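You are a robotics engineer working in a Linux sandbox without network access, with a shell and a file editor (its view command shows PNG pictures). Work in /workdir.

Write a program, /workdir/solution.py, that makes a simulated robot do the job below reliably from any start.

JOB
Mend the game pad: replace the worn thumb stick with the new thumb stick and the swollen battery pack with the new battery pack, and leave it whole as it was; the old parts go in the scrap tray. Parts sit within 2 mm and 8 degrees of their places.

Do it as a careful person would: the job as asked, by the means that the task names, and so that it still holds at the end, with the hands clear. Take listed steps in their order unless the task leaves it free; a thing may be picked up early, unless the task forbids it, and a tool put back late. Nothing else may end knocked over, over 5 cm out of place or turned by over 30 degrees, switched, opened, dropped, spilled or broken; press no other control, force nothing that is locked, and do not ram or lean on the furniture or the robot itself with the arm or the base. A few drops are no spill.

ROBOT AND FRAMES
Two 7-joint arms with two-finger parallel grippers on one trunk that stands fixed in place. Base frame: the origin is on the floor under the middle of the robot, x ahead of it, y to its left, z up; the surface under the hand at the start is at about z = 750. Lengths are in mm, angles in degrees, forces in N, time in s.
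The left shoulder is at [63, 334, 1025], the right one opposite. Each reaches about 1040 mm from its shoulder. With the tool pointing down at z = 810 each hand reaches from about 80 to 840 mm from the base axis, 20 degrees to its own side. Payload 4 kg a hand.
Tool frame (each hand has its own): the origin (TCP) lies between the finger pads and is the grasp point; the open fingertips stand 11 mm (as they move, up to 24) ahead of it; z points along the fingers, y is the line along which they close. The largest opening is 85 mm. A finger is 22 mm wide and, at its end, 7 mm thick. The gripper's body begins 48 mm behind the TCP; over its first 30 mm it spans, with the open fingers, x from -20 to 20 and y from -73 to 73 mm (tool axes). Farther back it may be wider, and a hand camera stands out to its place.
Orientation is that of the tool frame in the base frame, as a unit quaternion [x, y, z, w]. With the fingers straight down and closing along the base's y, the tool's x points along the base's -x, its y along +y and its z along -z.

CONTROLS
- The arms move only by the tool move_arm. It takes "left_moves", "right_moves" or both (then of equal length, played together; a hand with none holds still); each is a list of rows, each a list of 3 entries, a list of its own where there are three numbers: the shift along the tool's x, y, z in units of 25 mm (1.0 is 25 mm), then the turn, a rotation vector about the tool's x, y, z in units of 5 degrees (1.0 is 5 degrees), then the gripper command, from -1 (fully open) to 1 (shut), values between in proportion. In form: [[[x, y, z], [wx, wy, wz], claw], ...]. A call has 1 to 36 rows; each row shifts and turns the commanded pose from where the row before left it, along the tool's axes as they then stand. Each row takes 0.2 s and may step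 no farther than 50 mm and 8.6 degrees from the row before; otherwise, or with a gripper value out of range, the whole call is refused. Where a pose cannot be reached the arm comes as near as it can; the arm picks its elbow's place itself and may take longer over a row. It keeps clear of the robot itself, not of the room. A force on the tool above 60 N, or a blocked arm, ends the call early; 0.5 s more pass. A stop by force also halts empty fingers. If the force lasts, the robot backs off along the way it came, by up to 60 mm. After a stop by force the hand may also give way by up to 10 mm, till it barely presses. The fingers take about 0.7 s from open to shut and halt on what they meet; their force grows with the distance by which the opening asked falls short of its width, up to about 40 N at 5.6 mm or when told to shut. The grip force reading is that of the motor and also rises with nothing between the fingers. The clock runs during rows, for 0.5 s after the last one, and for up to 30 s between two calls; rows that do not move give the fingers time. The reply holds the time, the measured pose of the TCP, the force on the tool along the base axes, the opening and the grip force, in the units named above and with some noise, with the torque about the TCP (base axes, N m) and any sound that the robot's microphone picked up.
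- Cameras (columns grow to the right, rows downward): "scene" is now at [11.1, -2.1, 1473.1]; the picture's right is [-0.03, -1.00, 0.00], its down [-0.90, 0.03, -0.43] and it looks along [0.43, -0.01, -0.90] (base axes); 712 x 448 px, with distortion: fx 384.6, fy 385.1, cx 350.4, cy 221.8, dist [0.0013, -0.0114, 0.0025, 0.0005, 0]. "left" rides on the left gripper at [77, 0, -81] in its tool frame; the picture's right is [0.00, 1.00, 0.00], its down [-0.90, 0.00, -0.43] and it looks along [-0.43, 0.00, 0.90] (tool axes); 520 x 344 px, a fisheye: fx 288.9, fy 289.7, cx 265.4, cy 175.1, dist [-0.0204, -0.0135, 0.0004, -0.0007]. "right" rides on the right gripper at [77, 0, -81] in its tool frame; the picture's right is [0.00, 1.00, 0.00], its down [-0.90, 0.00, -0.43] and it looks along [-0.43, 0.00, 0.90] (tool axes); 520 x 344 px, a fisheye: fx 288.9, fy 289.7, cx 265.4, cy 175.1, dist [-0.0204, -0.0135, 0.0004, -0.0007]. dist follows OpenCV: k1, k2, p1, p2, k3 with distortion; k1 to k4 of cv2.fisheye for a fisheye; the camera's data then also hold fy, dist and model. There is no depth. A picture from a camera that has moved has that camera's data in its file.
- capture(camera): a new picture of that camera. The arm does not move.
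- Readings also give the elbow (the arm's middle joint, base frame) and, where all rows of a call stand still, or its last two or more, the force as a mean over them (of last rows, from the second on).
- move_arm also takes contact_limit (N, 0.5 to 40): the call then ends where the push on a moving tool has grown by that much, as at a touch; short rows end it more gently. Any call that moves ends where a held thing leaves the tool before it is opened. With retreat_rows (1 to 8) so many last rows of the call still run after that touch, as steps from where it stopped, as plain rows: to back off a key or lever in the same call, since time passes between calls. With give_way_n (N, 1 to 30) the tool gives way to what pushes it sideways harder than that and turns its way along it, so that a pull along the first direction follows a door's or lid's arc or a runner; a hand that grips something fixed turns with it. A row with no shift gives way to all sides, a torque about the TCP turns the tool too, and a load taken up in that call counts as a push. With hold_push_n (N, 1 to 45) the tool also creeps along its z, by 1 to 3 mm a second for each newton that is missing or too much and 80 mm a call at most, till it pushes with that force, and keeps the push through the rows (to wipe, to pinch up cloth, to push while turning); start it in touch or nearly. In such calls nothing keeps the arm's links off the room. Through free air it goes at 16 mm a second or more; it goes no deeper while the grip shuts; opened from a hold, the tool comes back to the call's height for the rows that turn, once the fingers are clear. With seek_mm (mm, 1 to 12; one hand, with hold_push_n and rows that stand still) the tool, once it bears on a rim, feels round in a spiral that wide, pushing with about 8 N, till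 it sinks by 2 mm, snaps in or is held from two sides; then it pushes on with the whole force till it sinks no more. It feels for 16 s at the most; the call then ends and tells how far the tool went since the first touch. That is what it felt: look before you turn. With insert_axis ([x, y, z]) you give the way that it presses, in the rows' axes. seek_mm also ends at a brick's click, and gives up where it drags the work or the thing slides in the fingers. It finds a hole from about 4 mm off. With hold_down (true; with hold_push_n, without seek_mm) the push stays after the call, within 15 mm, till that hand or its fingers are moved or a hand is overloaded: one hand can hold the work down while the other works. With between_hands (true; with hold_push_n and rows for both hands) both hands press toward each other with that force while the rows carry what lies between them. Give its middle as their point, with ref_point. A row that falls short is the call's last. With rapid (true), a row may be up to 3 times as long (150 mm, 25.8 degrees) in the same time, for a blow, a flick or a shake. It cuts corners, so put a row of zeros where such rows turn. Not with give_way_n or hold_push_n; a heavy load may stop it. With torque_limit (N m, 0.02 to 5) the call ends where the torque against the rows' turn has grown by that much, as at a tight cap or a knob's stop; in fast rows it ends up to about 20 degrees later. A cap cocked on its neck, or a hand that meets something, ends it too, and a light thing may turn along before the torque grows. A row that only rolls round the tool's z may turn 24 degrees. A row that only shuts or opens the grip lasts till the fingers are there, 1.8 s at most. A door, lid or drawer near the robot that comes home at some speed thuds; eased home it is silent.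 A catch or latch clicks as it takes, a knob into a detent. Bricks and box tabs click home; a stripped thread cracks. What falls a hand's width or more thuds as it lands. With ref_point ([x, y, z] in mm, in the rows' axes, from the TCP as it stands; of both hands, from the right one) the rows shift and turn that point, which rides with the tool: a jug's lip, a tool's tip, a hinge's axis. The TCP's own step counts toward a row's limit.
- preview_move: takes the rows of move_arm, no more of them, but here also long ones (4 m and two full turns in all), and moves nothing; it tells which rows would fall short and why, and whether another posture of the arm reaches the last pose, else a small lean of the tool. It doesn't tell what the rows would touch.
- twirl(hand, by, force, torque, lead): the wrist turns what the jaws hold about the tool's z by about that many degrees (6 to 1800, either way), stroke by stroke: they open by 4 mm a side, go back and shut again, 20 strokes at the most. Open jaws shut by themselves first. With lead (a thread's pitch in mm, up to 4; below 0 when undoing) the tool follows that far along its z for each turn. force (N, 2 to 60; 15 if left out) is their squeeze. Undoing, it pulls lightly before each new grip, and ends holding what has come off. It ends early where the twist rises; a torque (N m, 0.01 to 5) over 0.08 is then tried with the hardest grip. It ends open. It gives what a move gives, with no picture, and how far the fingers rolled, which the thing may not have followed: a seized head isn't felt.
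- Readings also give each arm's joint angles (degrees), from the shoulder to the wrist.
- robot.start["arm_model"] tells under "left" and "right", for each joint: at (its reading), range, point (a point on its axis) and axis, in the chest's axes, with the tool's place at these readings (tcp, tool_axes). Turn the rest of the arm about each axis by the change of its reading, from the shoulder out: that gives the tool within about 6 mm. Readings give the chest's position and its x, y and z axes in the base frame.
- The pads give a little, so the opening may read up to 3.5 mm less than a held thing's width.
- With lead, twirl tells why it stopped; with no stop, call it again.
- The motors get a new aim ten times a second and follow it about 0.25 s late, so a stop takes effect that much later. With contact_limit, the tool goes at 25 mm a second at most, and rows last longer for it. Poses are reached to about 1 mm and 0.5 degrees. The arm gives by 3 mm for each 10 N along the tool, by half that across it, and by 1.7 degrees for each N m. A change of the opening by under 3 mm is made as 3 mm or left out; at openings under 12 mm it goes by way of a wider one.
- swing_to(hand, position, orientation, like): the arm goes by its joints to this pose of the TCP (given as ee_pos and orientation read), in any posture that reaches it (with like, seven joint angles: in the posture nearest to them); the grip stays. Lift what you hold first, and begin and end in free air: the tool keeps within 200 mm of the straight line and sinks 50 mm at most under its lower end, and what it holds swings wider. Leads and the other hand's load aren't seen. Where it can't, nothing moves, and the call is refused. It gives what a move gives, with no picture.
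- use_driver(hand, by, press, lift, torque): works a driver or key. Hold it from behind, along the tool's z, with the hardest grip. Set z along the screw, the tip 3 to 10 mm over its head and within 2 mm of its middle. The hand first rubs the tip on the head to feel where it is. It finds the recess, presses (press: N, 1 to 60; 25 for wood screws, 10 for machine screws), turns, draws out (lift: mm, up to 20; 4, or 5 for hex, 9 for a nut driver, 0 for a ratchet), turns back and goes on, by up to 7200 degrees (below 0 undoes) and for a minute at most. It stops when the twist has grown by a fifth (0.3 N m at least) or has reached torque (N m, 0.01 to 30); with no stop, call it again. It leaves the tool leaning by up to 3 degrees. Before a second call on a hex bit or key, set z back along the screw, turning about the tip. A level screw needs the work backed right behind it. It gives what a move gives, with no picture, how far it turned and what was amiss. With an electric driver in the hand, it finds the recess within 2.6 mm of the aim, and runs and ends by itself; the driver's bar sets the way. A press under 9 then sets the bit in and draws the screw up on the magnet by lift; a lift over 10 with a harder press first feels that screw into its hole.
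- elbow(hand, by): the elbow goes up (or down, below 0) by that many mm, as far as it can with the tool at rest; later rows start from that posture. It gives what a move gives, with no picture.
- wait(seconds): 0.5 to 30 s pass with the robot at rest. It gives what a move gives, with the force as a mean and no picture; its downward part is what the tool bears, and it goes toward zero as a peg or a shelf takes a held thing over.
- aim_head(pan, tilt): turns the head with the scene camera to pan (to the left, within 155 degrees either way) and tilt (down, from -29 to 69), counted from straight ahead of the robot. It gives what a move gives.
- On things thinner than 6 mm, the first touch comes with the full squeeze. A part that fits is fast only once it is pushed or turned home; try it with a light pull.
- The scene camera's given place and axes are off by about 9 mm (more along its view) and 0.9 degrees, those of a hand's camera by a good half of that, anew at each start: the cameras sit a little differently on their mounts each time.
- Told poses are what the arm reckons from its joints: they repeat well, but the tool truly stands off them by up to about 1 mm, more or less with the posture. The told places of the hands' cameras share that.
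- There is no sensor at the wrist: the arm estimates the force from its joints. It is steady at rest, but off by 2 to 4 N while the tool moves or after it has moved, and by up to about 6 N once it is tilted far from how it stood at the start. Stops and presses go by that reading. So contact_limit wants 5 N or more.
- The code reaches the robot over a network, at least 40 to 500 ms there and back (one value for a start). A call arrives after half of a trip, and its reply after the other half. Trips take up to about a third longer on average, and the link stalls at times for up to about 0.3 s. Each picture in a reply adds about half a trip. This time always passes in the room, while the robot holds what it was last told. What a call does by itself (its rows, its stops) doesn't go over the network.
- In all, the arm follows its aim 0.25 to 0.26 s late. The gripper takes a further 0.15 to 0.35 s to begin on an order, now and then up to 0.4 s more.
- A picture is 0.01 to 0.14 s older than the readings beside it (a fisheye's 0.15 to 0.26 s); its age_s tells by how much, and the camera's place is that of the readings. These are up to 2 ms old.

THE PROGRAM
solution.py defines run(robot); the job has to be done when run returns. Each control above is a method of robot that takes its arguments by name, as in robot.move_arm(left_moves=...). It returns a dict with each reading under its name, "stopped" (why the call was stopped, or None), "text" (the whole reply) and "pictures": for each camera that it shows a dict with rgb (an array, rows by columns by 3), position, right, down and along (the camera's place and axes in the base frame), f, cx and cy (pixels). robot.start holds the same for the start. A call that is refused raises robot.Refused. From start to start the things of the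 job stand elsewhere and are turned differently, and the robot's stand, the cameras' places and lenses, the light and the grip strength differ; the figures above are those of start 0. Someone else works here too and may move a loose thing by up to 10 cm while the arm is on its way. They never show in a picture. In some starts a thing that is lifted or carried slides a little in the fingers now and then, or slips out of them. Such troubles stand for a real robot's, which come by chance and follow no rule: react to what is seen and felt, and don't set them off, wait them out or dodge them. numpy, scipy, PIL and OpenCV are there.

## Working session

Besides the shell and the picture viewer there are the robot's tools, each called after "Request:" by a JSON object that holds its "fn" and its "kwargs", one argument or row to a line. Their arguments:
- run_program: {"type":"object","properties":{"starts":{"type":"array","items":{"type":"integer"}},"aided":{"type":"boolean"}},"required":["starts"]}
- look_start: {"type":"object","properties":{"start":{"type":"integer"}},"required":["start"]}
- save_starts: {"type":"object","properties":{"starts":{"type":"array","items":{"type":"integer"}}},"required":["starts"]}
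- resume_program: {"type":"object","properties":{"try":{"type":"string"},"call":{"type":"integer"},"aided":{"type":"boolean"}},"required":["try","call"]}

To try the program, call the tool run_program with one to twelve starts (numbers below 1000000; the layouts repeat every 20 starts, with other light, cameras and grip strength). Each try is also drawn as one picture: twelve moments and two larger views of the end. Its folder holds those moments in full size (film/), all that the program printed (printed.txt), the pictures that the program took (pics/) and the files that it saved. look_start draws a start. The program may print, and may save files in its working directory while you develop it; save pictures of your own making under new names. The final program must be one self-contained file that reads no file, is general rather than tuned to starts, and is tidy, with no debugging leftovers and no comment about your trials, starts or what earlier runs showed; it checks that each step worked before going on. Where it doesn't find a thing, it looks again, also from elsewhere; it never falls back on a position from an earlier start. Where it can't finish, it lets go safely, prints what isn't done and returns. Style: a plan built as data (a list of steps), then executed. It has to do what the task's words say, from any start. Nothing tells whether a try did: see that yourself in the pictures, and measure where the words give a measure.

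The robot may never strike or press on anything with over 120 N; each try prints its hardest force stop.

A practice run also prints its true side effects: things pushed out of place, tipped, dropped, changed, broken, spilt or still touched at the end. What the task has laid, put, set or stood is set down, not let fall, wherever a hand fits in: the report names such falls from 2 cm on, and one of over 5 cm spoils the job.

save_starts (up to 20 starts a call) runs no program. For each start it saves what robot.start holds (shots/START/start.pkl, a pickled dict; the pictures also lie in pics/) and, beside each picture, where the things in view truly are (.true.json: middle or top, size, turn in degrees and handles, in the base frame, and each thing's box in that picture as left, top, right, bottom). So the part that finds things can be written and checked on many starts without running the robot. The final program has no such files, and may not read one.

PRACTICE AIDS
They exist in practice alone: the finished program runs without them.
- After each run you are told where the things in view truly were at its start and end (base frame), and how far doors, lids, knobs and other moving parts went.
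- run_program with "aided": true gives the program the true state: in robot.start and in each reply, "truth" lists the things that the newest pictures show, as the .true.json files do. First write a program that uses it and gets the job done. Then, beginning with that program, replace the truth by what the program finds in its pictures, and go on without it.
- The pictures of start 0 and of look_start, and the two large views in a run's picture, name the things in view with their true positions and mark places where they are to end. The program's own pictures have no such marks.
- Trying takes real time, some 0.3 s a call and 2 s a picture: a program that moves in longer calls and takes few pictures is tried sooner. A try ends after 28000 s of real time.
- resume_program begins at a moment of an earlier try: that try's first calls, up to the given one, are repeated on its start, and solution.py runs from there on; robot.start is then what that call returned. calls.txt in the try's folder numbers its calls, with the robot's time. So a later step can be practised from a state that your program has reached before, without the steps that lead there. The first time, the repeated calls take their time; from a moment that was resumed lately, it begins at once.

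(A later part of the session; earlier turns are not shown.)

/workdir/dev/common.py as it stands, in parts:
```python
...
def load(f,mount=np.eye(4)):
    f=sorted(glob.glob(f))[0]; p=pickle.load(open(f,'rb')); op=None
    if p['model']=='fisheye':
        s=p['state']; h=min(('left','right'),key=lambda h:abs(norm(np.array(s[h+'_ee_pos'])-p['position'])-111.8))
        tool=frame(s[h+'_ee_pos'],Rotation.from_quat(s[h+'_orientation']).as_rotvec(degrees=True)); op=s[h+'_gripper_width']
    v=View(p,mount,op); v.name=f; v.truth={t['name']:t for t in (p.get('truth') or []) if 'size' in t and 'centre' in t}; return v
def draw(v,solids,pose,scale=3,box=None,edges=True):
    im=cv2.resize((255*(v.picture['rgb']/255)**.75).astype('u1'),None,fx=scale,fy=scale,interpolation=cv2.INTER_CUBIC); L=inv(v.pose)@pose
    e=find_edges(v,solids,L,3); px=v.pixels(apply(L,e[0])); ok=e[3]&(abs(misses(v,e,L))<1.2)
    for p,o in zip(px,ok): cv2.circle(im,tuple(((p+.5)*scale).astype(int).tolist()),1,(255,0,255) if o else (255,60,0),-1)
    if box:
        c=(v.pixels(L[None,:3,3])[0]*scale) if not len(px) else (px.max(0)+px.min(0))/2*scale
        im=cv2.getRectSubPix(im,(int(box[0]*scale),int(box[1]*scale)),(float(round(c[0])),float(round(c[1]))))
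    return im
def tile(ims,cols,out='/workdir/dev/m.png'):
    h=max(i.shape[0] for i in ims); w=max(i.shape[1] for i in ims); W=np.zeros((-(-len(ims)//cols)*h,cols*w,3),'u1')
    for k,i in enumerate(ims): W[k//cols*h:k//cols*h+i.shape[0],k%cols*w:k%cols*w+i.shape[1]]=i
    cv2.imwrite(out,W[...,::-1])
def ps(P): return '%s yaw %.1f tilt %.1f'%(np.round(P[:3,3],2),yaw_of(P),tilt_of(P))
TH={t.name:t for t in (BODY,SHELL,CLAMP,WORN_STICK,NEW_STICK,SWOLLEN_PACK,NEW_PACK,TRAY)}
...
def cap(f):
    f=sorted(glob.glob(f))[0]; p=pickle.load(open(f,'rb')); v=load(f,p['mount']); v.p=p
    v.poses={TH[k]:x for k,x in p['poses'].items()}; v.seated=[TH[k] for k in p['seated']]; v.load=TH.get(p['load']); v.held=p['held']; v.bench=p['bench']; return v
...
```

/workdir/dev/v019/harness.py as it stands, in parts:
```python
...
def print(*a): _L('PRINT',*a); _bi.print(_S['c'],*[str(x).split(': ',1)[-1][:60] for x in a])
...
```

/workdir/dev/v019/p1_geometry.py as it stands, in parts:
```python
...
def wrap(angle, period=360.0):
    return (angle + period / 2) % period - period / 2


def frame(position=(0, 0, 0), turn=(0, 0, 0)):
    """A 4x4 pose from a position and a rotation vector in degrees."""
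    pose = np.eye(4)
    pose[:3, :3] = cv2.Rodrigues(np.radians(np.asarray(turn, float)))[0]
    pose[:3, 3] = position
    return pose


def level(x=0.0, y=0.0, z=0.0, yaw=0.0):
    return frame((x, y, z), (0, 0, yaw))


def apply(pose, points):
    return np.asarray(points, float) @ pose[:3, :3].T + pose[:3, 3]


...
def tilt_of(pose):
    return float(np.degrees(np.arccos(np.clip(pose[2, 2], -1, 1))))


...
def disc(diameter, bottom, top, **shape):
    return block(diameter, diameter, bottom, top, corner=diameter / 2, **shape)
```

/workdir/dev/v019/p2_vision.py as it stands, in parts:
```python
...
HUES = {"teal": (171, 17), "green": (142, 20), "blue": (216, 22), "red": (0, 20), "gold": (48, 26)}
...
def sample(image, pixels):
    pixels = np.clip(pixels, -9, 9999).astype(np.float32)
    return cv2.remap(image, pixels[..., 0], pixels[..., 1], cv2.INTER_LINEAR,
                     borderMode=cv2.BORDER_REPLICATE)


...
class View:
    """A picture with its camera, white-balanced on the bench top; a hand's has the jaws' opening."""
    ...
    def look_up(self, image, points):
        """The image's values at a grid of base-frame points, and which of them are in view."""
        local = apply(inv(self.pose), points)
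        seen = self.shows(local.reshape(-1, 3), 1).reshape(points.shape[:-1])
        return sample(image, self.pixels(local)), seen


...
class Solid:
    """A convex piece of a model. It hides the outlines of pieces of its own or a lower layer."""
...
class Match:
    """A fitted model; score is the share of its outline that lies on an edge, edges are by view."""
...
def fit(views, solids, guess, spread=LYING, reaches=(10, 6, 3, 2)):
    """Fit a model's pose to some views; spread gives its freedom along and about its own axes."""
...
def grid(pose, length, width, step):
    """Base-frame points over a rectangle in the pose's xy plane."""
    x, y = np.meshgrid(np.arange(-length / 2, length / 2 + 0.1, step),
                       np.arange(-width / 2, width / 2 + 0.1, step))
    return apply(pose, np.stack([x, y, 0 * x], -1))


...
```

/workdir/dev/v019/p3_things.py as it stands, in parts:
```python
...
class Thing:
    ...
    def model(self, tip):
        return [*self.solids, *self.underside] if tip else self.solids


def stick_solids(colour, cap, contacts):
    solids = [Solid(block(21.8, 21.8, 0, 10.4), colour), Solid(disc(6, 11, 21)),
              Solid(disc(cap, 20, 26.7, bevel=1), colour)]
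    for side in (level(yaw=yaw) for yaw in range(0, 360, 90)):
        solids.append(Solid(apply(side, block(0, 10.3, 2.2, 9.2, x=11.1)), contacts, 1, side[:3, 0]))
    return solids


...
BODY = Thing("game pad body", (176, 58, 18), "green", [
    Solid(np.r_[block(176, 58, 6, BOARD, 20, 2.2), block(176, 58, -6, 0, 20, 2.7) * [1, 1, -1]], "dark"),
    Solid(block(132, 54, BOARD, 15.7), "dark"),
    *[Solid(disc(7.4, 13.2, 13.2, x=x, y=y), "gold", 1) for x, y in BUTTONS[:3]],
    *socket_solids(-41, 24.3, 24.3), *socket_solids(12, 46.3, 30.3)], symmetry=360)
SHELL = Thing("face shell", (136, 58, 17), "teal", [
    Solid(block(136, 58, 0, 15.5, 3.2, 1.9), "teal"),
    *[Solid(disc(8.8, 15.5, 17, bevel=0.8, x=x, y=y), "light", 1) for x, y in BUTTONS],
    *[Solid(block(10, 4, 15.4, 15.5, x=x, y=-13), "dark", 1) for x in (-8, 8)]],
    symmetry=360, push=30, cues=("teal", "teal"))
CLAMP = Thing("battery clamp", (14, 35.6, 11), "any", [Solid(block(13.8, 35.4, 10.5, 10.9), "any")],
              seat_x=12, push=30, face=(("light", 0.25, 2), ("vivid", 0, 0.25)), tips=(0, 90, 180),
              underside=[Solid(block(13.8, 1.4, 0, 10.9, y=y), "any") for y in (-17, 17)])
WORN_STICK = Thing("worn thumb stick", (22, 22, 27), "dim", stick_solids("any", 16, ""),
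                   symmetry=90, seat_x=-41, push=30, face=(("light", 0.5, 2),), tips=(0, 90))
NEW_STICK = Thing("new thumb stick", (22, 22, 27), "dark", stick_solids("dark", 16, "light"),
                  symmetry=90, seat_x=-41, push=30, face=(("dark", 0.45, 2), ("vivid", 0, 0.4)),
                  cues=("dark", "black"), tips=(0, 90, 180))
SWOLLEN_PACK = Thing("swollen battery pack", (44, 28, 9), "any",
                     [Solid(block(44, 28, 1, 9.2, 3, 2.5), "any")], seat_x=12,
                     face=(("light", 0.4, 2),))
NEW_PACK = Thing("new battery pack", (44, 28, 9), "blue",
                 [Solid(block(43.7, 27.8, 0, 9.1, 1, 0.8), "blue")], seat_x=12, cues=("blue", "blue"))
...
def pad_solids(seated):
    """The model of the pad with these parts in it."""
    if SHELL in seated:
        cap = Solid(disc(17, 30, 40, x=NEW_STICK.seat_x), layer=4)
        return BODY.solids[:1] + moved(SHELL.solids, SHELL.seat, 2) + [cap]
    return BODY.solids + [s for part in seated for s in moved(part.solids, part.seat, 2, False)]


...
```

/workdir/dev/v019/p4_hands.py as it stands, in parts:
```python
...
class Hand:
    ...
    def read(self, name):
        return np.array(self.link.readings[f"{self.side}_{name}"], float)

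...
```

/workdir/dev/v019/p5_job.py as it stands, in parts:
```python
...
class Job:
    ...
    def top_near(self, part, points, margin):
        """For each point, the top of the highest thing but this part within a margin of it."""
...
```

```bash
cd /workdir && cat > dev/new_match.py <<'EOF'
HUES["rust"]=(31,13)
def soft(value, start, end): return np.clip((value - start) / (end - start), 0, 1)
_col=View.colour
def colour(self,name):
    if name in ('beige','black','pale') and name not in self.maps:
        smooth = cv2.GaussianBlur(self.rgb, (0, 0), 0.7)
        high, low = smooth.max(2), smooth.min(2)
        tint=(np.minimum(high, self.glare) - low) / (high + 0.1)
        hue = cv2.cvtColor(smooth, cv2.COLOR_RGB2HSV)[..., 0]
        self.maps[name]={'beige':soft(tint,.05,.12)*soft(tint,.5,.35)*np.exp(-(wrap(hue-48)/24)**4),
           'black':soft(high,.6,.42)*soft(tint,.3,.17),'pale':soft(low,.25,.42)*soft(tint,.18,.1)}[name].astype(np.float32)
    return _col(self,name)
View.colour=colour
def P(s,p): s.paint=p; return s
def stick(body,contact):
    so=stick_solids('',16,''); 
    return [P(so[0],body),P(so[1],''),P(so[2],body)]+[P(s,contact) for s in so[3:]]
LOOK={NEW_STICK:stick('black','pale'),WORN_STICK:stick('beige','rust'),
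 NEW_PACK:[P(Solid(NEW_PACK.solids[0].points),'blue')],
 SWOLLEN_PACK:[P(Solid(SWOLLEN_PACK.solids[0].points),'pale'),P(Solid(disc(9,9.3,9.3,x=12,y=-5),layer=1,facing=(0,0,1)),'rust')],
 CLAMP:[P(Solid(s.points),'pale') for s in CLAMP.model(90)],
 SHELL:[P(Solid(s.points,layer=s.layer),{'teal':'teal','light':'pale'}.get(s.colour,'')) for s in SHELL.solids]}
SYM={t:t.symmetry for t in LOOK}; SYM[SWOLLEN_PACK]=360
FLOOR=float(os.environ.get('FLOOR',0.15)); WP=float(os.environ.get('WP',0.7)); WM=float(os.environ.get('WM',1.0))

def edge_field(image, faint):
    dx, dy = cv2.Sobel(image, cv2.CV_32F, 1, 0), cv2.Sobel(image, cv2.CV_32F, 0, 1)
    xx, yy, xy = (dx * dx).sum(2), (dy * dy).sum(2), (dx * dy).sum(2)
    return np.dstack([xx - yy, 2 * xy]) / (xx + yy + faint ** 2)[..., None]


class Window:
    def __init__(self, views, part, middle, reach, cells, floor):
        self.part, self.middle, self.cell = part, np.array(middle,float), norm(part.size) / cells
        self.solids=LOOK[part]
        self.size, steps = int(1.15*cells) + 4, 2 * int(reach / self.cell)
        self.paints = list(dict.fromkeys(s.paint for s in self.solids if s.paint))
        side = (self.size + steps - 1) * self.cell
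        self.places = grid(level(*middle), steps * self.cell, steps * self.cell, self.cell)
        self.under, self.beside = floor(self.places, -2), floor(self.places, norm(part.size)/2)
        self.eyes, self.images = [view.pose[:3, 3] - middle for view in views], []
        points = grid(level(*middle), side, side, self.cell)
        for view, eye in zip(views, self.eyes):
            blur = max(0.6, 0.5 * self.cell * view.picture["f"] / norm(eye))
            rgb, seen = view.look_up(cv2.GaussianBlur(np.sqrt(view.rgb), (0, 0), blur), points)
            paints = [view.look_up(view.colour(paint), points)[0] for paint in self.paints]
            self.images.append(np.dstack([edge_field(rgb, FLOOR), paints[0] - 1, *paints[1:]]) * seen[..., None])

    def sketch(self, pose, eye):
        image = np.zeros((self.size, self.size, 3), np.uint8)
        pieces = [(apply(pose, s.points), s, 60+60*(i%4)) for i, s in enumerate(self.solids)]
        for points, solid, shade in sorted(pieces, key=lambda piece: -norm(piece[0].mean(0) - eye)+(20*piece[1].layer if len(self.solids)!=7 or self.part is SHELL else 0)):
            if solid.facing is None or (pose[:3, :3] @ solid.facing) @ (eye - points[0]) > 0.15 * norm(eye):
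                shadow = eye[:2] + (points[:, :2] - eye[:2]) * eye[2] / (eye[2] - points[:, 2:])
                corners = cv2.convexHull((16 * (shadow / self.cell + (self.size - 1) / 2)).astype(np.int32))
                cv2.fillConvexPoly(image, corners, [shade] + [255 * (solid.paint == p) for p in self.paints], cv2.LINE_AA, 4)
        image = image.astype(np.float32) / 255
        edges = edge_field(image, 1.2)
        areas = image[..., 1:1 + len(self.paints)]
        length = norm(edges, axis=2).sum()
        total = length + WM * areas[..., 1:].sum() * 40/self.size
        weights = np.array([WP / areas[..., 0].sum(), WM *40/self.size/ total][:len(self.paints)], np.float32)
        return np.dstack([edges / total, areas * weights])

    def match(self, turn):
        pose = turn @ level(z=-self.part.size[2] / 2)
        depth = -min(apply(pose, s.points)[:, 2].min() for s in self.solids)
        heights = np.arange(self.under.min(), self.beside.max() + 1, 2 * self.cell) + depth
        points = self.places[None] * [1, 1, 0] + heights[:, None, None, None] * [0, 0, 1] - self.middle
        scores = np.where((heights[:, None, None] > self.under) & (heights[:, None, None] - depth < self.beside + 1), 0, -9.0)
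        for eye, image in zip(self.eyes, self.images):
            fits = cv2.matchTemplate(image, self.sketch(pose, eye), cv2.TM_CCORR)
            shadow = eye[:2] + (points[..., :2] - eye[:2]) * eye[2] / (eye[2] - points[..., 2:])
            scores += sample(fits, (shadow / self.cell + (len(fits) - 1) / 2).reshape(len(heights), -1, 2)).reshape(scores.shape)
        best = np.unravel_index(scores.argmax(), scores.shape)
        return Match(frame(self.middle + points[best]) @ pose, scores[best] / len(self.eyes), [])


def turns(part, tilts):
    for tilt in tilts:
        for way in np.linspace(0, 360, max(1, round(16 * np.sin(np.radians(tilt)))), endpoint=False):
            for spin in np.arange(0, SYM[part], 22.5):
                yield level(yaw=way) @ frame(turn=(0, tilt, 0)) @ level(yaw=spin)

def rot(p): q=p.copy(); q[:3,3]=0; return q
def match2(views, part, point, floor):
    window = Window(views, part, point, 38, 22, floor)
    rough = sorted((window.match(t) for t in turns(part, np.arange(0, 46 if part is SHELL else 181, 22.5))), key=lambda m: -m.score)
    out=[]
    for match in rough[:6]:
        window = Window(views, part, apply(match.pose, (0, 0, part.size[2] / 2)), 0.12*norm(part.size), 50, floor)
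        r=match.score
        match = window.match(rot(match.pose))
        for step in (12, 8, 6, 4, 2):
            for nudge in step * np.r_[np.eye(3), -np.eye(3)]:
                match = max(match, window.match(frame(turn=nudge) @ rot(match.pose)), key=lambda m: m.score)
        match.edges=r; out.append(match)
    return max(out,key=lambda m:m.score)
EOF
cat > dev/t7.py <<'EOF'
exec(open('dev/common.py').read()); exec(open('dev/p4_hands.py').read()); exec(open('dev/p5_job.py').read()); exec(open('dev/new_match.py').read())
import time; cv2.setNumThreads(1)
S=pickle.load(open('dev/set.pkl','rb')); neg={}
for i,(name,near,fs,pt,t) in enumerate(S):
    if not any(a in name for a in sys.argv[2:]): continue
    if not near:
        if len(neg.get(name,[]))>=int(sys.argv[1]): continue
    vs=[cap(f) for f in fs]; part=TH[name]; j=Job.__new__(Job); v=vs[-1]; j.poses,j.seated,j.bench=v.poses,v.seated,v.bench
    t0=time.time(); top=j.top_near(part,np.array([*pt,0]),10); m=match2(vs,part,(*pt,min(top,j.bench+18)+8),lambda p,g:j.top_near(part,p,g)); c=apply(m.pose,(0,0,part.size[2]/2))
    if near: print(i,name[:9],fs[0][14:24],'r%.2f s%.2f'%(m.edges,m.score),'err',np.round(c-t[0]).astype(int),'tilt %d/%d'%(tilt_of(m.pose),t[2]),'%.0fs'%(time.time()-t0))
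    else: neg.setdefault(name,[]).append((round(float(m.score),2),i))
for k,x in neg.items(): print('neg',k,sorted(x)[::-1][:8])
EOF
export OMP_NUM_THREADS=1 OPENBLAS_NUM_THREADS=1; (python3 dev/t7.py 10 "new thumb" worn > /tmp/a.txt 2>&1 & python3 dev/t7.py 6 "new batt" swollen > /tmp/b.txt 2>&1; wait); cat /tmp/a.txt /tmp/b.txt
```

```text
0 new thumb 0/cap_119_ r0.63 s0.68 err [0 1 0] tilt 0/0 7s
3 new thumb 1/cap_117_ r0.24 s0.41 err [0 1 4] tilt 4/0 7s
6 new thumb 1/cap_141_ r0.22 s0.43 err [2 0 4] tilt 0/0 7s
58 worn thum 19/cap_110 r0.30 s0.37 err [ 0 -2  5] tilt 106/111 7s
63 worn thum 19/cap_157 r0.24 s0.43 err [ 0 -2  5] tilt 111/112 6s
66 worn thum 19/cap_220 r0.25 s0.44 err [ 0 -2  5] tilt 111/112 5s
71 worn thum 19/cap_425 r0.09 s0.53 err [ 1 -1  0] tilt 109/111 5s
73 worn thum 19/cap_479 r0.09 s0.56 err [ 1 -1  0] tilt 109/110 6s
74 new thumb 2/cap_115_ r0.40 s0.55 err [1 1 1] tilt 102/103 6s
75 new thumb 2/cap_121_ r0.37 s0.52 err [0 0 1] tilt 102/103 6s
80 new thumb 2/cap_181_ r0.52 s0.66 err [1 0 1] tilt 0/0 6s
103 new thumb 3/cap_119_ r0.32 s0.51 err [1 1 1] tilt 92/92 7s
104 new thumb 3/cap_125_ r0.31 s0.51 err [0 1 1] tilt 89/92 7s
107 worn thum 3/cap_166_ r0.10 s0.43 err [1 0 1] tilt 2/0 6s
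123 new thumb 4/cap_121_ r0.30 s0.43 err [1 0 5] tilt 106/107 7s
125 new thumb 4/cap_133_ r0.33 s0.43 err [1 0 5] tilt 103/107 7s
138 worn thum 5/cap_104_ r0.03 s0.37 err [-1  1  1] tilt 42/43 7s
139 worn thum 5/cap_110_ r0.00 s0.37 err [0 0 1] tilt 40/43 8s
143 worn thum 5/cap_144_ r0.01 s0.41 err [0 1 0] tilt 50/49 7s
144 worn thum 5/cap_150_ r-0.02 s0.40 err [0 1 0] tilt 45/49 6s
152 worn thum 5/cap_268_ r0.11 s0.52 err [0 0 1] tilt 62/63 7s
153 worn thum 5/cap_274_ r0.11 s0.51 err [-1  1  0] tilt 61/63 7s
157 worn thum 9/cap_114_ r0.23 s0.45 err [1 1 1] tilt 0/0 7s
158 new thumb 9/cap_149_ r0.52 s0.66 err [0 0 1] tilt 1/0 7s
163 worn thum 9/cap_218_ r0.18 s0.47 err [2 2 2] tilt 4/0 6s
neg new thumb stick [(0.23, 76), (0.14, 109), (0.14, 4), (0.12, 106), (0.07, 5), (0.03, 79), (-0.04, 77), (-0.11, 108)]
neg worn thumb stick [(0.42, 57), (0.26, 61), (-0.16, 69), (-0.16, 68), (-0.16, 65), (-0.24, 62), (-0.36, 72), (-0.36, 70)]
1 new batte 0/cap_176_ r0.73 s0.70 err [0 1 9] tilt 138/0 6s
2 new batte 0/cap_200_ r0.70 s0.81 err [1 1 0] tilt 0/0 7s
7 new batte 1/cap_247_ r0.56 s0.57 err [ 0 -1  8] tilt 9/0 7s
9 new batte 1/cap_265_ r0.69 s0.71 err [ 1 -1  3] tilt 152/21 7s
10 new batte 1/cap_283_ r0.69 s0.70 err [0 0 3] tilt 25/21 6s
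11 new batte 1/cap_301_ r0.69 s0.70 err [1 0 3] tilt 25/20 6s
12 new batte 1/cap_319_ r0.70 s0.70 err [0 0 4] tilt 25/20 6s
13 new batte 1/cap_337_ r0.67 s0.72 err [0 0 2] tilt 160/19 5s
14 new batte 1/cap_355_ r0.68 s0.72 err [0 0 2] tilt 160/19 5s
17 new batte 10/cap_162 r0.60 s0.63 err [1 1 5] tilt 120/56 7s
20 new batte 10/cap_192 r0.53 s0.66 err [0 0 5] tilt 121/56 7s
81 new batte 2/cap_238_ r0.35 s0.46 err [1 0 5] tilt 91/90 5s
84 new batte 2/cap_262_ r0.31 s0.57 err [1 1 5] tilt 90/90 6s
148 new batte 5/cap_180_ r0.68 s0.67 err [-1  0  9] tilt 140/0 5s
159 swollen b 9/cap_194_ r0.47 s0.52 err [ 2 -2  4] tilt 11/0 13s
162 new batte 9/cap_206_ r0.70 s0.82 err [2 1 1] tilt 0/0 7s
174 swollen b 9/cap_301_ r0.49 s0.54 err [-2 -2  3] tilt 174/0 15s
neg new battery pack [(-0.08, 22), (-0.1, 82), (-0.16, 19), (-0.18, 21), (-0.24, 23), (-0.28, 18)]
neg swollen battery pack [(0.45, 166), (0.45, 160), (0.4, 167), (0.36, 165), (0.33, 164), (0.07, 161)]
```

```bash
cd /workdir && python3 - <<'EOF'
s=open('dev/new_match.py').read()
s=s.replace("heights = np.arange(self.under.min(), self.beside.max() + 1, 2 * self.cell) + depth","heights = np.arange(750, self.beside.max() + 1, 1.5 * self.cell) + depth")
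a=s.index("    out=[]\n    for match in rough[:6]")
s=s[:a]+'''    beam=rough
    for count, cells, steps in ((24, 36, (10, 6)), (4, 56, (10, 6, 4, 2))):
        beam=sorted((refine(views,part,m,cells,steps,floor) for m in beam[:count]),key=lambda m:-m.score)
    beam[0].edges=rough[0].score
    return beam[0]
def refine(views,part,match,cells,steps,floor):
    window = Window(views, part, apply(match.pose, (0, 0, part.size[2] / 2)), 0.15*norm(part.size), cells, floor)
    match = window.match(rot(match.pose))
    for step in steps:
        for nudge in step * np.r_[np.eye(3), -np.eye(3)][::-1]:
            match = max(match, window.match(frame(turn=nudge) @ rot(match.pose)), key=lambda m: m.score)
    return match
def show(vs,part,m,floor):
    w=Window(vs,part,apply(m.pose,(0,0,part.size[2]/2)),0,56,floor); row=[]
    for v,e,im in zip(vs,w.eyes,w.images):
        s=(w.size-1)*w.cell; rgb=v.look_up(v.rgb,grid(level(*w.middle),s,s,w.cell))[0]; t=w.sketch(rot(m.pose)@level(z=-part.size[2]/2),e)
        a=np.clip(rgb*.85,0,1)**.6; te=norm(t[...,:2],axis=2); te/=te.max()
        b=np.dstack([te,norm(im[...,:2],axis=2),(im[...,2]+1)*.6+(im[...,3] if im.shape[2]>3 else 0)]); row+=[a,np.clip(b,0,1)]
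    return cv2.resize((np.hstack(row)*255).astype('u1'),None,fx=2,fy=2,interpolation=cv2.INTER_NEAREST)
'''
open('dev/new_match.py','w').write(s)
EOF
cat > dev/t8.py <<'EOF'
exec(open('dev/common.py').read()); exec(open('dev/p4_hands.py').read()); exec(open('dev/p5_job.py').read()); exec(open('dev/new_match.py').read())
S=pickle.load(open('dev/set.pkl','rb')); ims=[]
for i in map(int,sys.argv[1:]):
    name,near,fs,pt,t=S[i]
    vs=[cap(f) for f in fs]; part=TH[name]; j=Job.__new__(Job); v=vs[-1]; j.poses,j.seated,j.bench=v.poses,v.seated,v.bench; fl=lambda p,g:j.top_near(part,p,g)
    top=j.top_near(part,np.array([*pt,0]),10); m=match2(vs,part,(*pt,min(top,j.bench+18)+8),fl); c=apply(m.pose,(0,0,part.size[2]/2))
    print(i,name,near,'%.2f'%m.score,c.round(),int(tilt_of(m.pose)),t); ims.append(show(vs,part,m,fl))
tile(ims,2)
EOF
python3 dev/t8.py 159 174 166 160 167 57 1 138 3 123
```

```text
159 swollen battery pack True 0.53 [364. -10. 762.] 22 ([363.0, -8.0, 754.0], 163.0, 0)
174 swollen battery pack True 0.56 [364. -10. 762.] 22 ([363.0, -8.0, 754.0], 163.0, 0)
166 swollen battery pack False 0.43 [269. 140. 771.] 99 ([363.0, -8.0, 754.0], 163.0, 0)
160 swollen battery pack False 0.43 [282.  21. 769.] 125 ([363.0, -8.0, 754.0], 163.0, 0)
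167 swollen battery pack False 0.46 [502. -67. 767.] 123 ([363.0, -8.0, 754.0], 163.0, 0)
57 worn thumb stick False 0.56 [377.  84. 775.] 108 ([376.0, 84.0, 776.0], 124.0, 111)
1 new battery pack True 0.80 [285. 226. 754.] 0 ([285.0, 225.0, 754.0], 107.0, 0)
138 worn thumb stick True 0.35 [322. -36. 782.] 40 ([323.0, -37.0, 782.0], -70.0, 43)
3 new thumb stick True 0.52 [478.  43. 776.] 0 ([477.0, 43.0, 778.0], 50.0, 0)
123 new thumb stick True 0.56 [346.  61. 775.] 104 ([344.0, 61.0, 774.0], 166.0, 107)
```

View /workdir/dev/m.png

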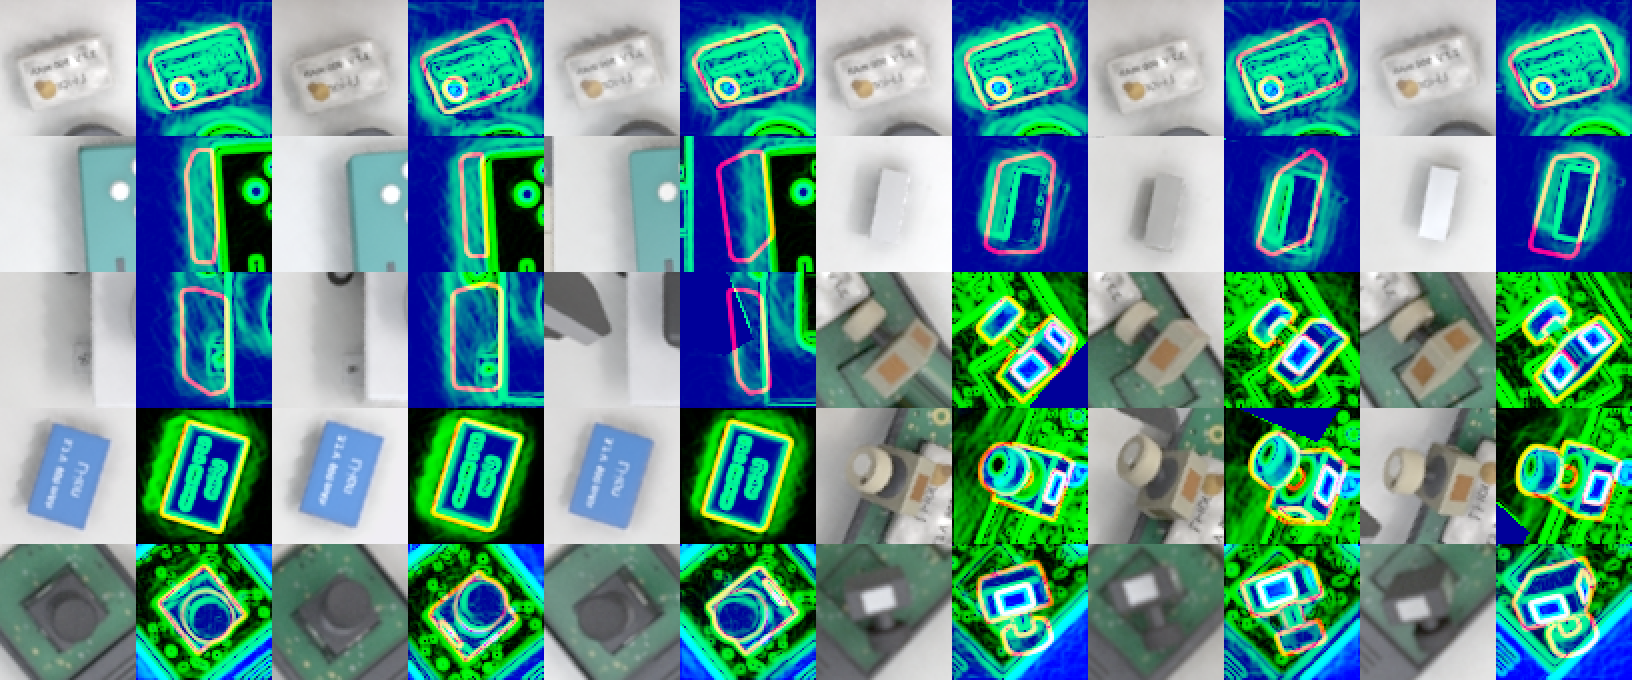

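```bash
cd /workdir && python3 - <<'EOF'
s=open('dev/new_match.py').read()
s=s.replace('''    return np.dstack([xx - yy, 2 * xy]) / (xx + yy + faint ** 2)[..., None]
''','''    sharp = cv2.morphologyEx(np.sqrt(xx + yy), cv2.MORPH_TOPHAT, np.ones((5, 5))) ** 2
    return np.dstack([xx - yy, 2 * xy]) * (sharp / (sharp + faint ** 2) / (xx + yy + 1e-6))[..., None]
''')
s=s.replace("('beige','black','pale')","('beige','black','pale','foil')").replace("""'pale':soft(low,.25,.42)*soft(tint,.18,.1)}""","""'pale':soft(low,.25,.42)*soft(tint,.18,.1),
           'foil':soft(low,.2,.35)*soft(tint,.2,.12)*(.5+.5*soft(cv2.medianBlur(cv2.blur(np.abs(cv2.Laplacian(cv2.GaussianBlur(high,(0,0),1),-1)),(5,5)),5),.002,.005))}""")
s=s.replace("P(Solid(SWOLLEN_PACK.solids[0].points),'pale')","P(Solid(SWOLLEN_PACK.solids[0].points),'foil')")
s=s.replace("os.environ.get('FLOOR',0.15)","os.environ.get('FLOOR',0.1)")
open('dev/new_match.py','w').write(s)
EOF
python3 - <<'EOF'
import pickle
S=pickle.load(open('/workdir/dev/set.pkl','rb'))
print([(i,s[4][2]) for i,s in enumerate(S) if s[0]=='battery clamp' and s[1]],[i for i,s in enumerate(S) if s[0]=='battery clamp' and not s[1]],[(i,s[4][2]) for i,s in enumerate(S) if s[0]=='face shell' and s[1]])
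EOF
export OMP_NUM_THREADS=1 OPENBLAS_NUM_THREADS=1; (python3 dev/t7.py 10 clamp shell > /tmp/a.txt 2>&1 &  python3 dev/t8.py 159 174 166 160 167 165 164 138 3 123; wait); cat /tmp/a.txt
```

```text
[(8, 0), (15, 0), (16, 0), (37, 180), (38, 180), (39, 180), (40, 180), (43, 180), (44, 180), (49, 180), (52, 180), (59, 0), (67, 0), (141, 0), (154, 0)] [34, 35, 36, 41, 42, 45, 46, 47, 48, 50, 51, 53, 54, 55, 56] [(24, 27), (25, 20), (26, 0), (27, 0), (91, 0)]
159 swollen battery pack True 0.44 [364. -10. 762.] 22 ([363.0, -8.0, 754.0], 163.0, 0)
174 swollen battery pack True 0.47 [364. -10. 762.] 22 ([363.0, -8.0, 754.0], 163.0, 0)
166 swollen battery pack False 0.09 [238. 111. 775.] 97 ([363.0, -8.0, 754.0], 163.0, 0)
160 swollen battery pack False 0.21 [287.  19. 778.] 101 ([363.0, -8.0, 754.0], 163.0, 0)
167 swollen battery pack False 0.20 [508. -74. 767.] 96 ([363.0, -8.0, 754.0], 163.0, 0)
165 swollen battery pack False 0.21 [358.  27. 774.] 84 ([363.0, -8.0, 754.0], 163.0, 0)
164 swollen battery pack False 0.05 [ 421. -104.  782.] 95 ([363.0, -8.0, 754.0], 163.0, 0)
138 worn thumb stick True 0.32 [322. -37. 782.] 40 ([323.0, -37.0, 782.0], -70.0, 43)
3 new thumb stick True 0.45 [478.  43. 776.] 0 ([477.0, 43.0, 778.0], 50.0, 0)
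123 new thumb stick True 0.50 [346.  61. 775.] 104 ([344.0, 61.0, 774.0], 166.0, 107)
8 battery c 1/cap_265_ r0.22 s0.25 err [25 29  5] tilt 102/0 9s
15 battery c 1/cap_427_ r0.25 s0.25 err [21 35  7] tilt 111/0 10s
16 battery c 10/cap_078 r0.46 s0.52 err [1 0 0] tilt 0/0 12s
24 face shel 11/cap_052 r0.35 s0.49 err [ 2  1 -1] tilt 26/27 8s
25 face shel 11/cap_214 r0.19 s0.47 err [ 1 -1 -4] tilt 17/20 7s
26 face shel 13/cap_052 r0.35 s0.60 err [0 1 0] tilt 0/0 6s
27 face shel 13/cap_220 r0.31 s0.60 err [0 0 0] tilt 0/0 6s
37 battery c 16/cap_100 r0.29 s0.30 err [ 0  1 -1] tilt 180/180 7s
38 battery c 16/cap_118 r0.41 s0.42 err [-1 -2  0] tilt 175/180 6s
39 battery c 16/cap_142 r0.47 s0.41 err [ 0  0 -1] tilt 180/180 8s
40 battery c 16/cap_162 r0.34 s0.40 err [-2  1  0] tilt 177/180 7s
43 battery c 16/cap_208 r0.33 s0.38 err [-3  1  0] tilt 178/180 5s
44 battery c 16/cap_214 r0.31 s0.34 err [-1  0 -1] tilt 180/180 5s
49 battery c 16/cap_403 r0.29 s0.35 err [-3  1  0] tilt 177/180 5s
52 battery c 16/cap_443 r0.30 s0.37 err [-3  1  0] tilt 176/180 6s
59 battery c 19/cap_116 r0.39 s0.51 err [ 1 -1  0] tilt 0/0 5s
67 battery c 19/cap_284 r0.41 s0.43 err [2 2 2] tilt 17/0 8s
91 face shel 2/cap_323_ r0.32 s0.60 err [1 2 0] tilt 0/0 5s
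141 battery c 5/cap_128_ r0.40 s0.41 err [1 1 1] tilt 11/0 7s
154 battery c 9/cap_102_ r0.42 s0.49 err [2 2 0] tilt 0/0 8s
neg face shell [(0.23, 31), (0.11, 29), (0.06, 28), (-0.1, 33), (-0.19, 30), (-0.2, 32)]
neg battery clamp [(0.43, 36), (0.4, 34), (0.33, 35), (0.32, 50), (0.3, 48), (0.3, 42), (0.29, 45), (0.26, 47)]
```

View /workdir/dev/m.png

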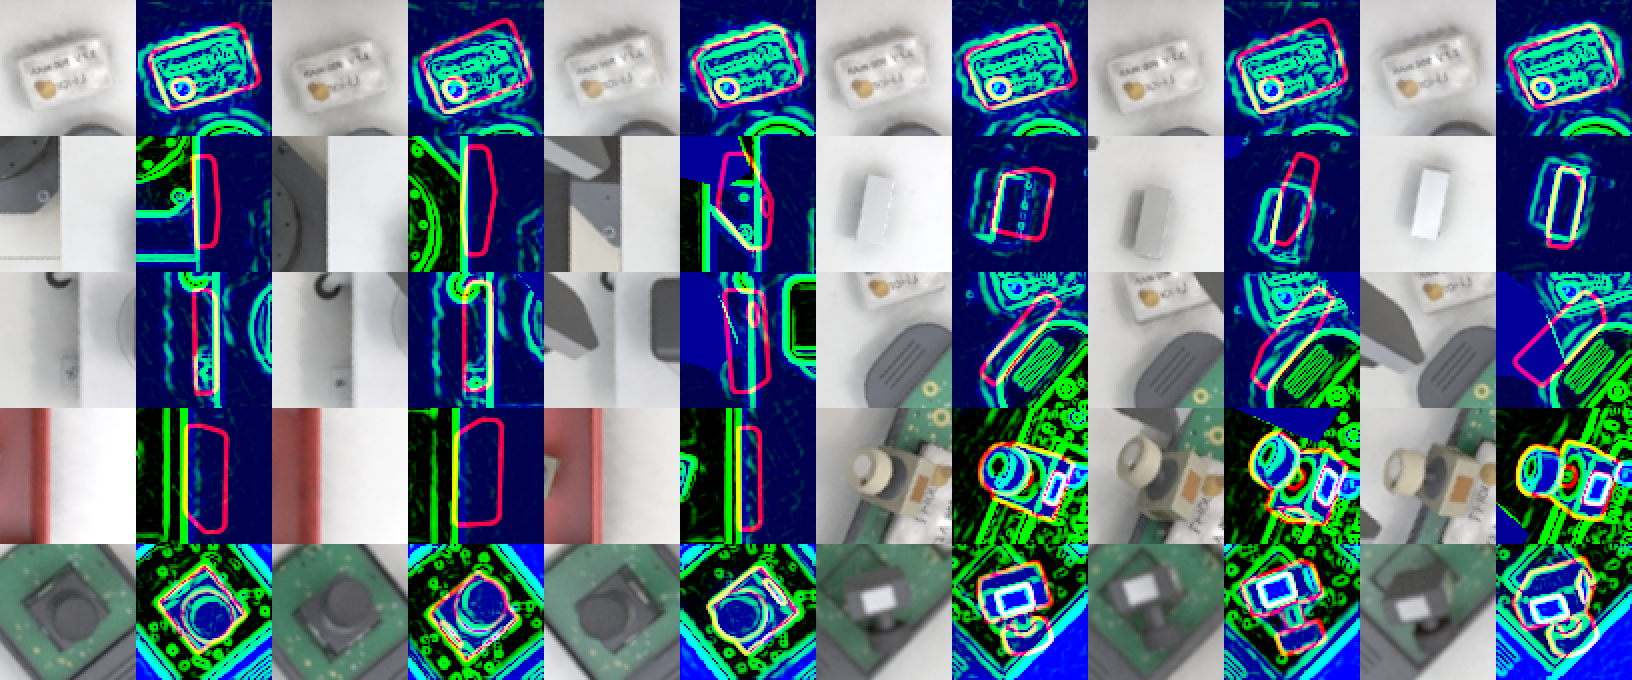

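```bash
cd /workdir && cat > dev/t9.py <<'EOF'
exec(open('dev/common.py').read()); exec(open('dev/p4_hands.py').read()); exec(open('dev/p5_job.py').read()); exec(open('dev/new_match.py').read())
S=pickle.load(open('dev/set.pkl','rb')); ims=[]
for i in (159,174):
    name,near,fs,pt,t=S[i]
    vs=[cap(f) for f in fs]; part=TH[name]; j=Job.__new__(Job); v=vs[-1]; j.poses,j.seated,j.bench=v.poses,v.seated,v.bench; fl=lambda p,g:j.top_near(part,p,g)
    m=refine(vs,part,Match(level(363,-8,750,163),0,[]),56,(2,),fl); print(ps(m.pose),m.score); ims.append(cv2.resize(show(vs,part,m,fl),None,fx=1.8,fy=1.8))
    m=refine(vs,part,Match(level(363,-8,750,163),0,[]),56,(10,6,4,2),fl); print(ps(m.pose),m.score)
    st=[Solid(disc(8.5,0,0),'rust')]; f=fit(vs,st,level(363,-8,750,163)@level(12,-5,9),(5,5,5,0,0,0)); print('stain',ps(inv(level(363,-8,750,163))@f.pose),f.score)
    ims.append(np.hstack([draw(v,part.solids,level(363,-8,750,163),4,(110,90)) for v in vs]))
for i in (138,63):
    vs=[cap(f) for f in S[i][2]]; v=vs[0]; pad=fit(vs,pad_solids([SWOLLEN_PACK]),v.poses[BODY]).pose@SWOLLEN_PACK.seat
    f=fit(vs,st,pad@level(12,-5,9),(5,5,5,0,0,0)); print('stain',ps(inv(pad)@f.pose),f.score)
tile(ims,1)
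EOF
python3 dev/t9.py
```

```text
[365.05 -10.04 750.23] yaw 163.0 tilt 2.8 0.39380861322085065
[365.12 -10.7  756.69] yaw 158.6 tilt 18.5 0.42095547914505005
stain [10.14 -5.89  9.7 ] yaw 0.0 tilt 0.0 0.5833333333333334
[363.79  -9.1  750.05] yaw 161.1 tilt 2.8 0.4232604702313741
[364.82  -9.6  754.97] yaw 159.0 tilt 14.1 0.4513542751471202
stain [10.22 -6.13 10.09] yaw 0.0 tilt 0.0 0.6333333333333333
stain [11.52 -4.44 10.6 ] yaw 0.0 tilt 0.0 0.5833333333333334
stain [11.39 -5.06  8.96] yaw 0.0 tilt 0.0 0.6833333333333333
```

View /workdir/dev/m.png

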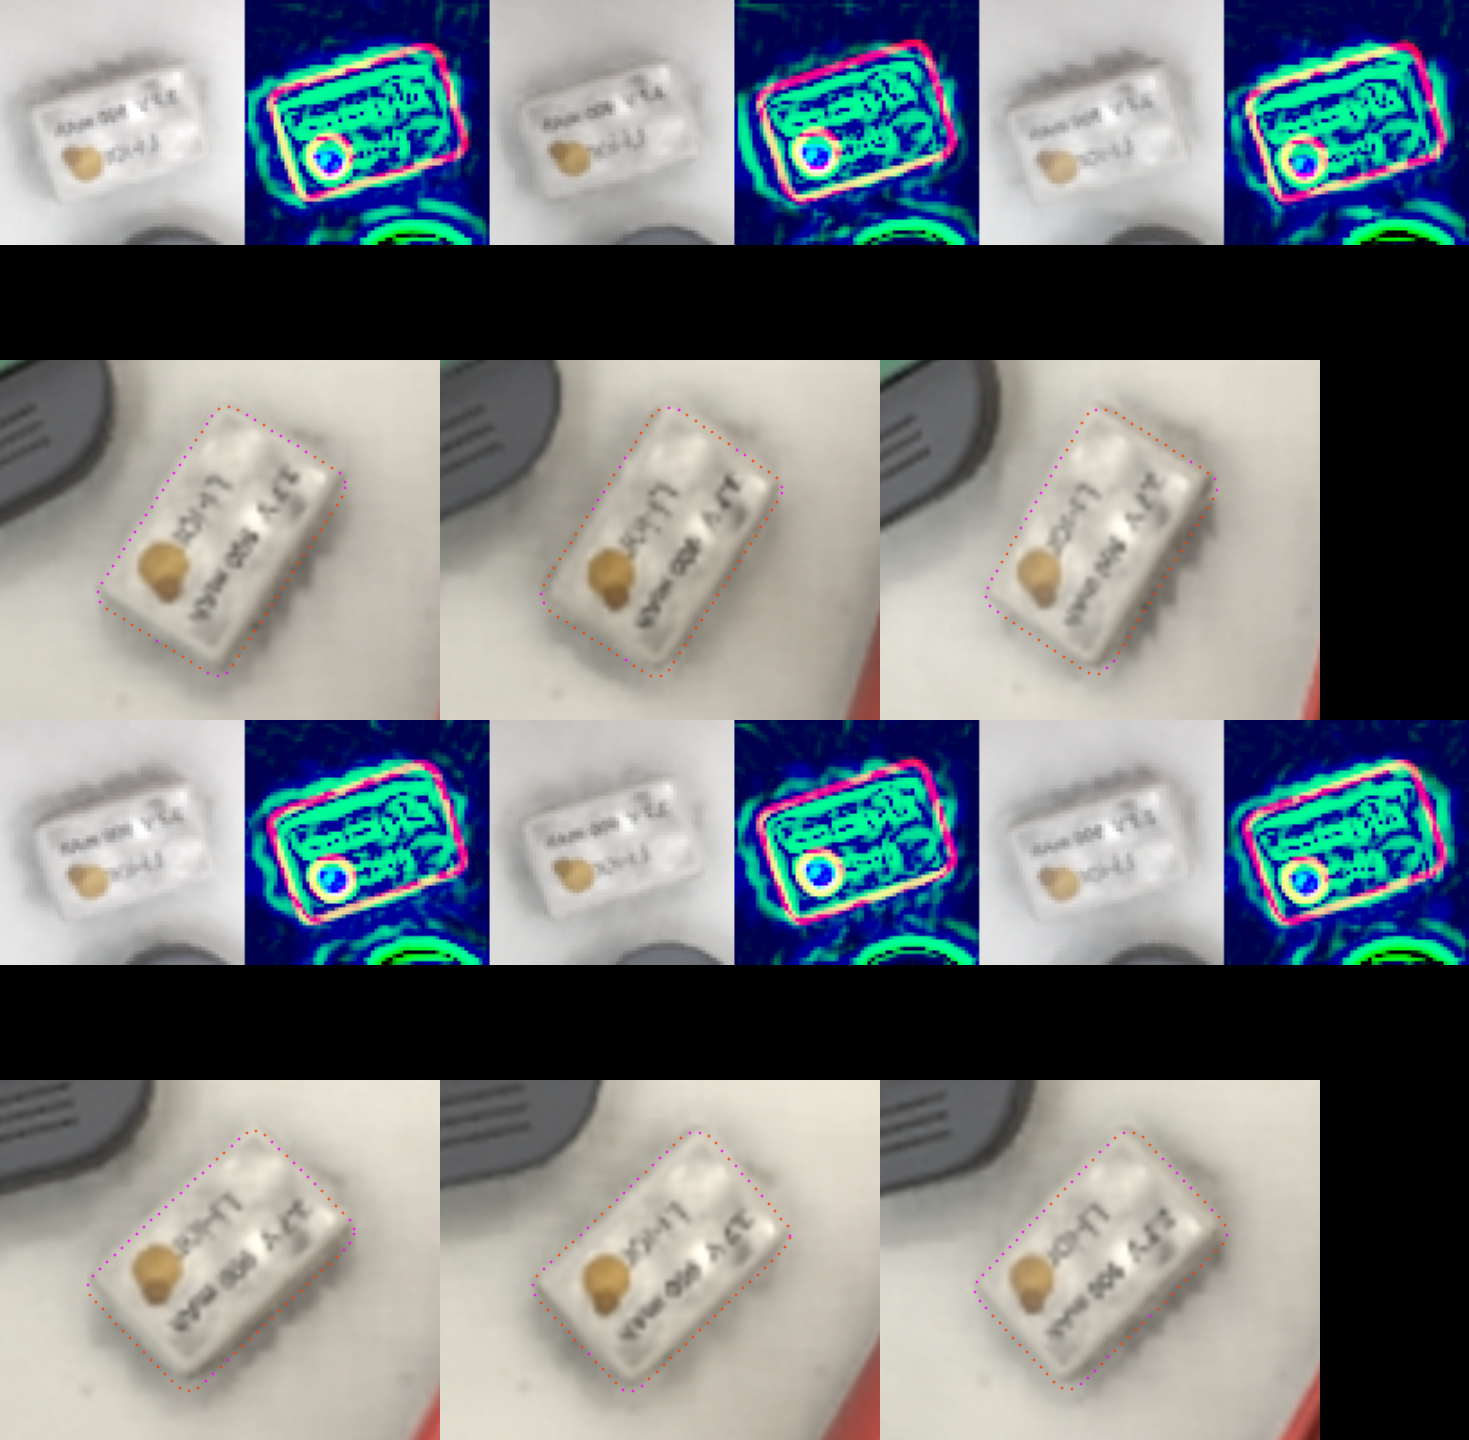

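```bash
cd /workdir && cat > dev/t6.py <<'EOF'
exec(open('dev/common.py').read()); exec(open('dev/p4_hands.py').read()); exec(open('dev/p5_job.py').read())
ims=[]
for d in sorted(glob.glob('runs/019_start*')):
    pic,pose,bare=pickle.load(open(d+'/base.pkl','rb')); v=View(pic,np.eye(4)); v.pose=pose; pts=grid(level(400,80,750),560,1000,2.5)
    c=[cap(f) for f in sorted(glob.glob(d+'/cap_02*left.pkl'))][-1]; j=Job.__new__(Job); j.poses,j.seated,j.bench=c.poses,c.seated,c.bench
    rgb,_=v.look_up(v.rgb,pts); im=(np.clip(rgb*.8,0,1)*255).astype('u1')
    b=cv2.medianBlur(bare.astype('u1'),5)&bare | (j.top_near(None,pts,12)>j.bench)
    b=cv2.morphologyEx(b.astype('u1'),cv2.MORPH_OPEN,np.ones((5,5)))
    n,lab=cv2.connectedComponents(b); ix=((c.poses[BODY][:2,3]-pts[0,0,:2])/2.5).astype(int); comp=lab==lab[ix[1],ix[0]]
    im[comp]=im[comp]*[.6,1,.6]; im[(b>0)&~comp]=im[(b>0)&~comp]*[1,.6,.6]
    ims.append(np.ascontiguousarray(im.transpose(1,0,2)[::-1,::-1]))
tile(ims,4)
EOF
python3 dev/t6.py; grep -h "spot battery clamp" runs/01[5-9]_start*/log.txt | sed 's/.*\[/[/' | tr -d "'\n"; echo; grep -h -A9 "pick_up battery clamp" runs/01[5-9]_start*/log.txt | grep "fit pick" | awk '{printf "%s ",$8}'
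```

```text
[0.90, 0.87, 0.57][1.00, 1.00, 0.69][0.52][0.80, 0.77, 0.73][0.52][0.86, 0.86][][0.84, 0.84, 0.68][][0.86, 0.86][][0.86, 0.86, 0.71][0.52][0.86, 0.86, 0.71][0.52][0.82, 0.80, 0.62][][0.86, 0.84, 0.71][][0.80, 0.77, 0.73][0.52][0.80, 0.80, 0.73][0.52][0.80, 0.75][][0.86, 0.86, 0.73][][0.86, 0.86, 0.66][][0.84, 0.84, 0.71][0.52, 0.52][0.86, 0.82][][0.84, 0.84, 0.71][][0.84, 0.84, 0.73][][0.86, 0.86, 0.68][0.52, 0.52][0.84, 0.82, 0.71][0.52, 0.52][0.86, 0.86, 0.73][][0.80, 0.80][][0.86, 0.86][][0.86, 0.86, 0.73][][0.84, 0.84, 0.73][][0.86, 0.86, 0.68][][0.77, 0.75, 0.73][0.98, 0.98][0.98, 0.98, 0.59][0.89, 0.89][0.95, 0.94][0.92, 0.92, 0.60][1.00, 0.98, 0.67][0.94, 0.94, 0.87][0.98, 0.98][0.82, 0.81][0.76, 0.72][0.65, 0.63][0.82, 0.82, 0.59][0.81, 0.73, 0.54][0.90, 0.90, 0.57][1.00, 1.00][1.00, 1.00][1.00, 1.00][0.95, 0.95, 0.65][0.82, 0.71, 0.70][0.81, 0.81][0.90, 0.90][0.84, 0.84][0.74, 0.74][0.91][0.90, 0.90][0.88, 0.88, 0.52][0.87, 0.87][0.88, 0.88][0.79, 0.79][0.91, 0.91][0.92, 0.90, 0.62][0.95, 0.93, 0.60][0.97, 0.97, 0.82][1.00, 1.00, 0.73][0.98, 0.98, 0.89][1.00, 1.00, 0.81][0.98, 0.98, 0.84][1.00, 1.00, 0.75][1.00, 1.00, 0.79][0.96, 0.96, 0.79][0.93, 0.93, 0.60][0.93, 0.93, 0.60][1.00, 1.00][0.91, 0.91][0.90, 0.90][0.98, 0.98, 0.75][1.00, 1.00, 0.65][0.91, 0.89][0.93, 0.91, 0.76][1.00, 1.00][1.00, 1.00, 0.55][1.00, 1.00][1.00, 1.00, 0.73][0.81, 0.81][1.00, 1.00, 0.54][0.87, 0.87, 0.57][][0.85, 0.81, 0.72][0.73, 0.73, 0.64][0.89, 0.89, 0.53][0.69, 0.69, 0.59][1.00, 1.00][0.89, 0.89][0.98, 0.98, 0.86][0.98, 0.98][0.98, 0.98, 0.72][1.00, 1.00, 0.86][1.00, 1.00, 0.98][0.88, 0.86, 0.58][0.88, 0.63, 0.59][0.77, 0.75, 0.55][0.92, 0.82, 0.82][0.98, 0.95, 0.59][0.98, 0.98, 0.57][0.89, 0.59][1.00, 1.00, 0.54][0.96, 0.96, 0.67][0.96, 0.96][1.00, 0.92, 0.92]
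0.97 0.65 0.98 0.88 0.97 0.68 0.98 
```

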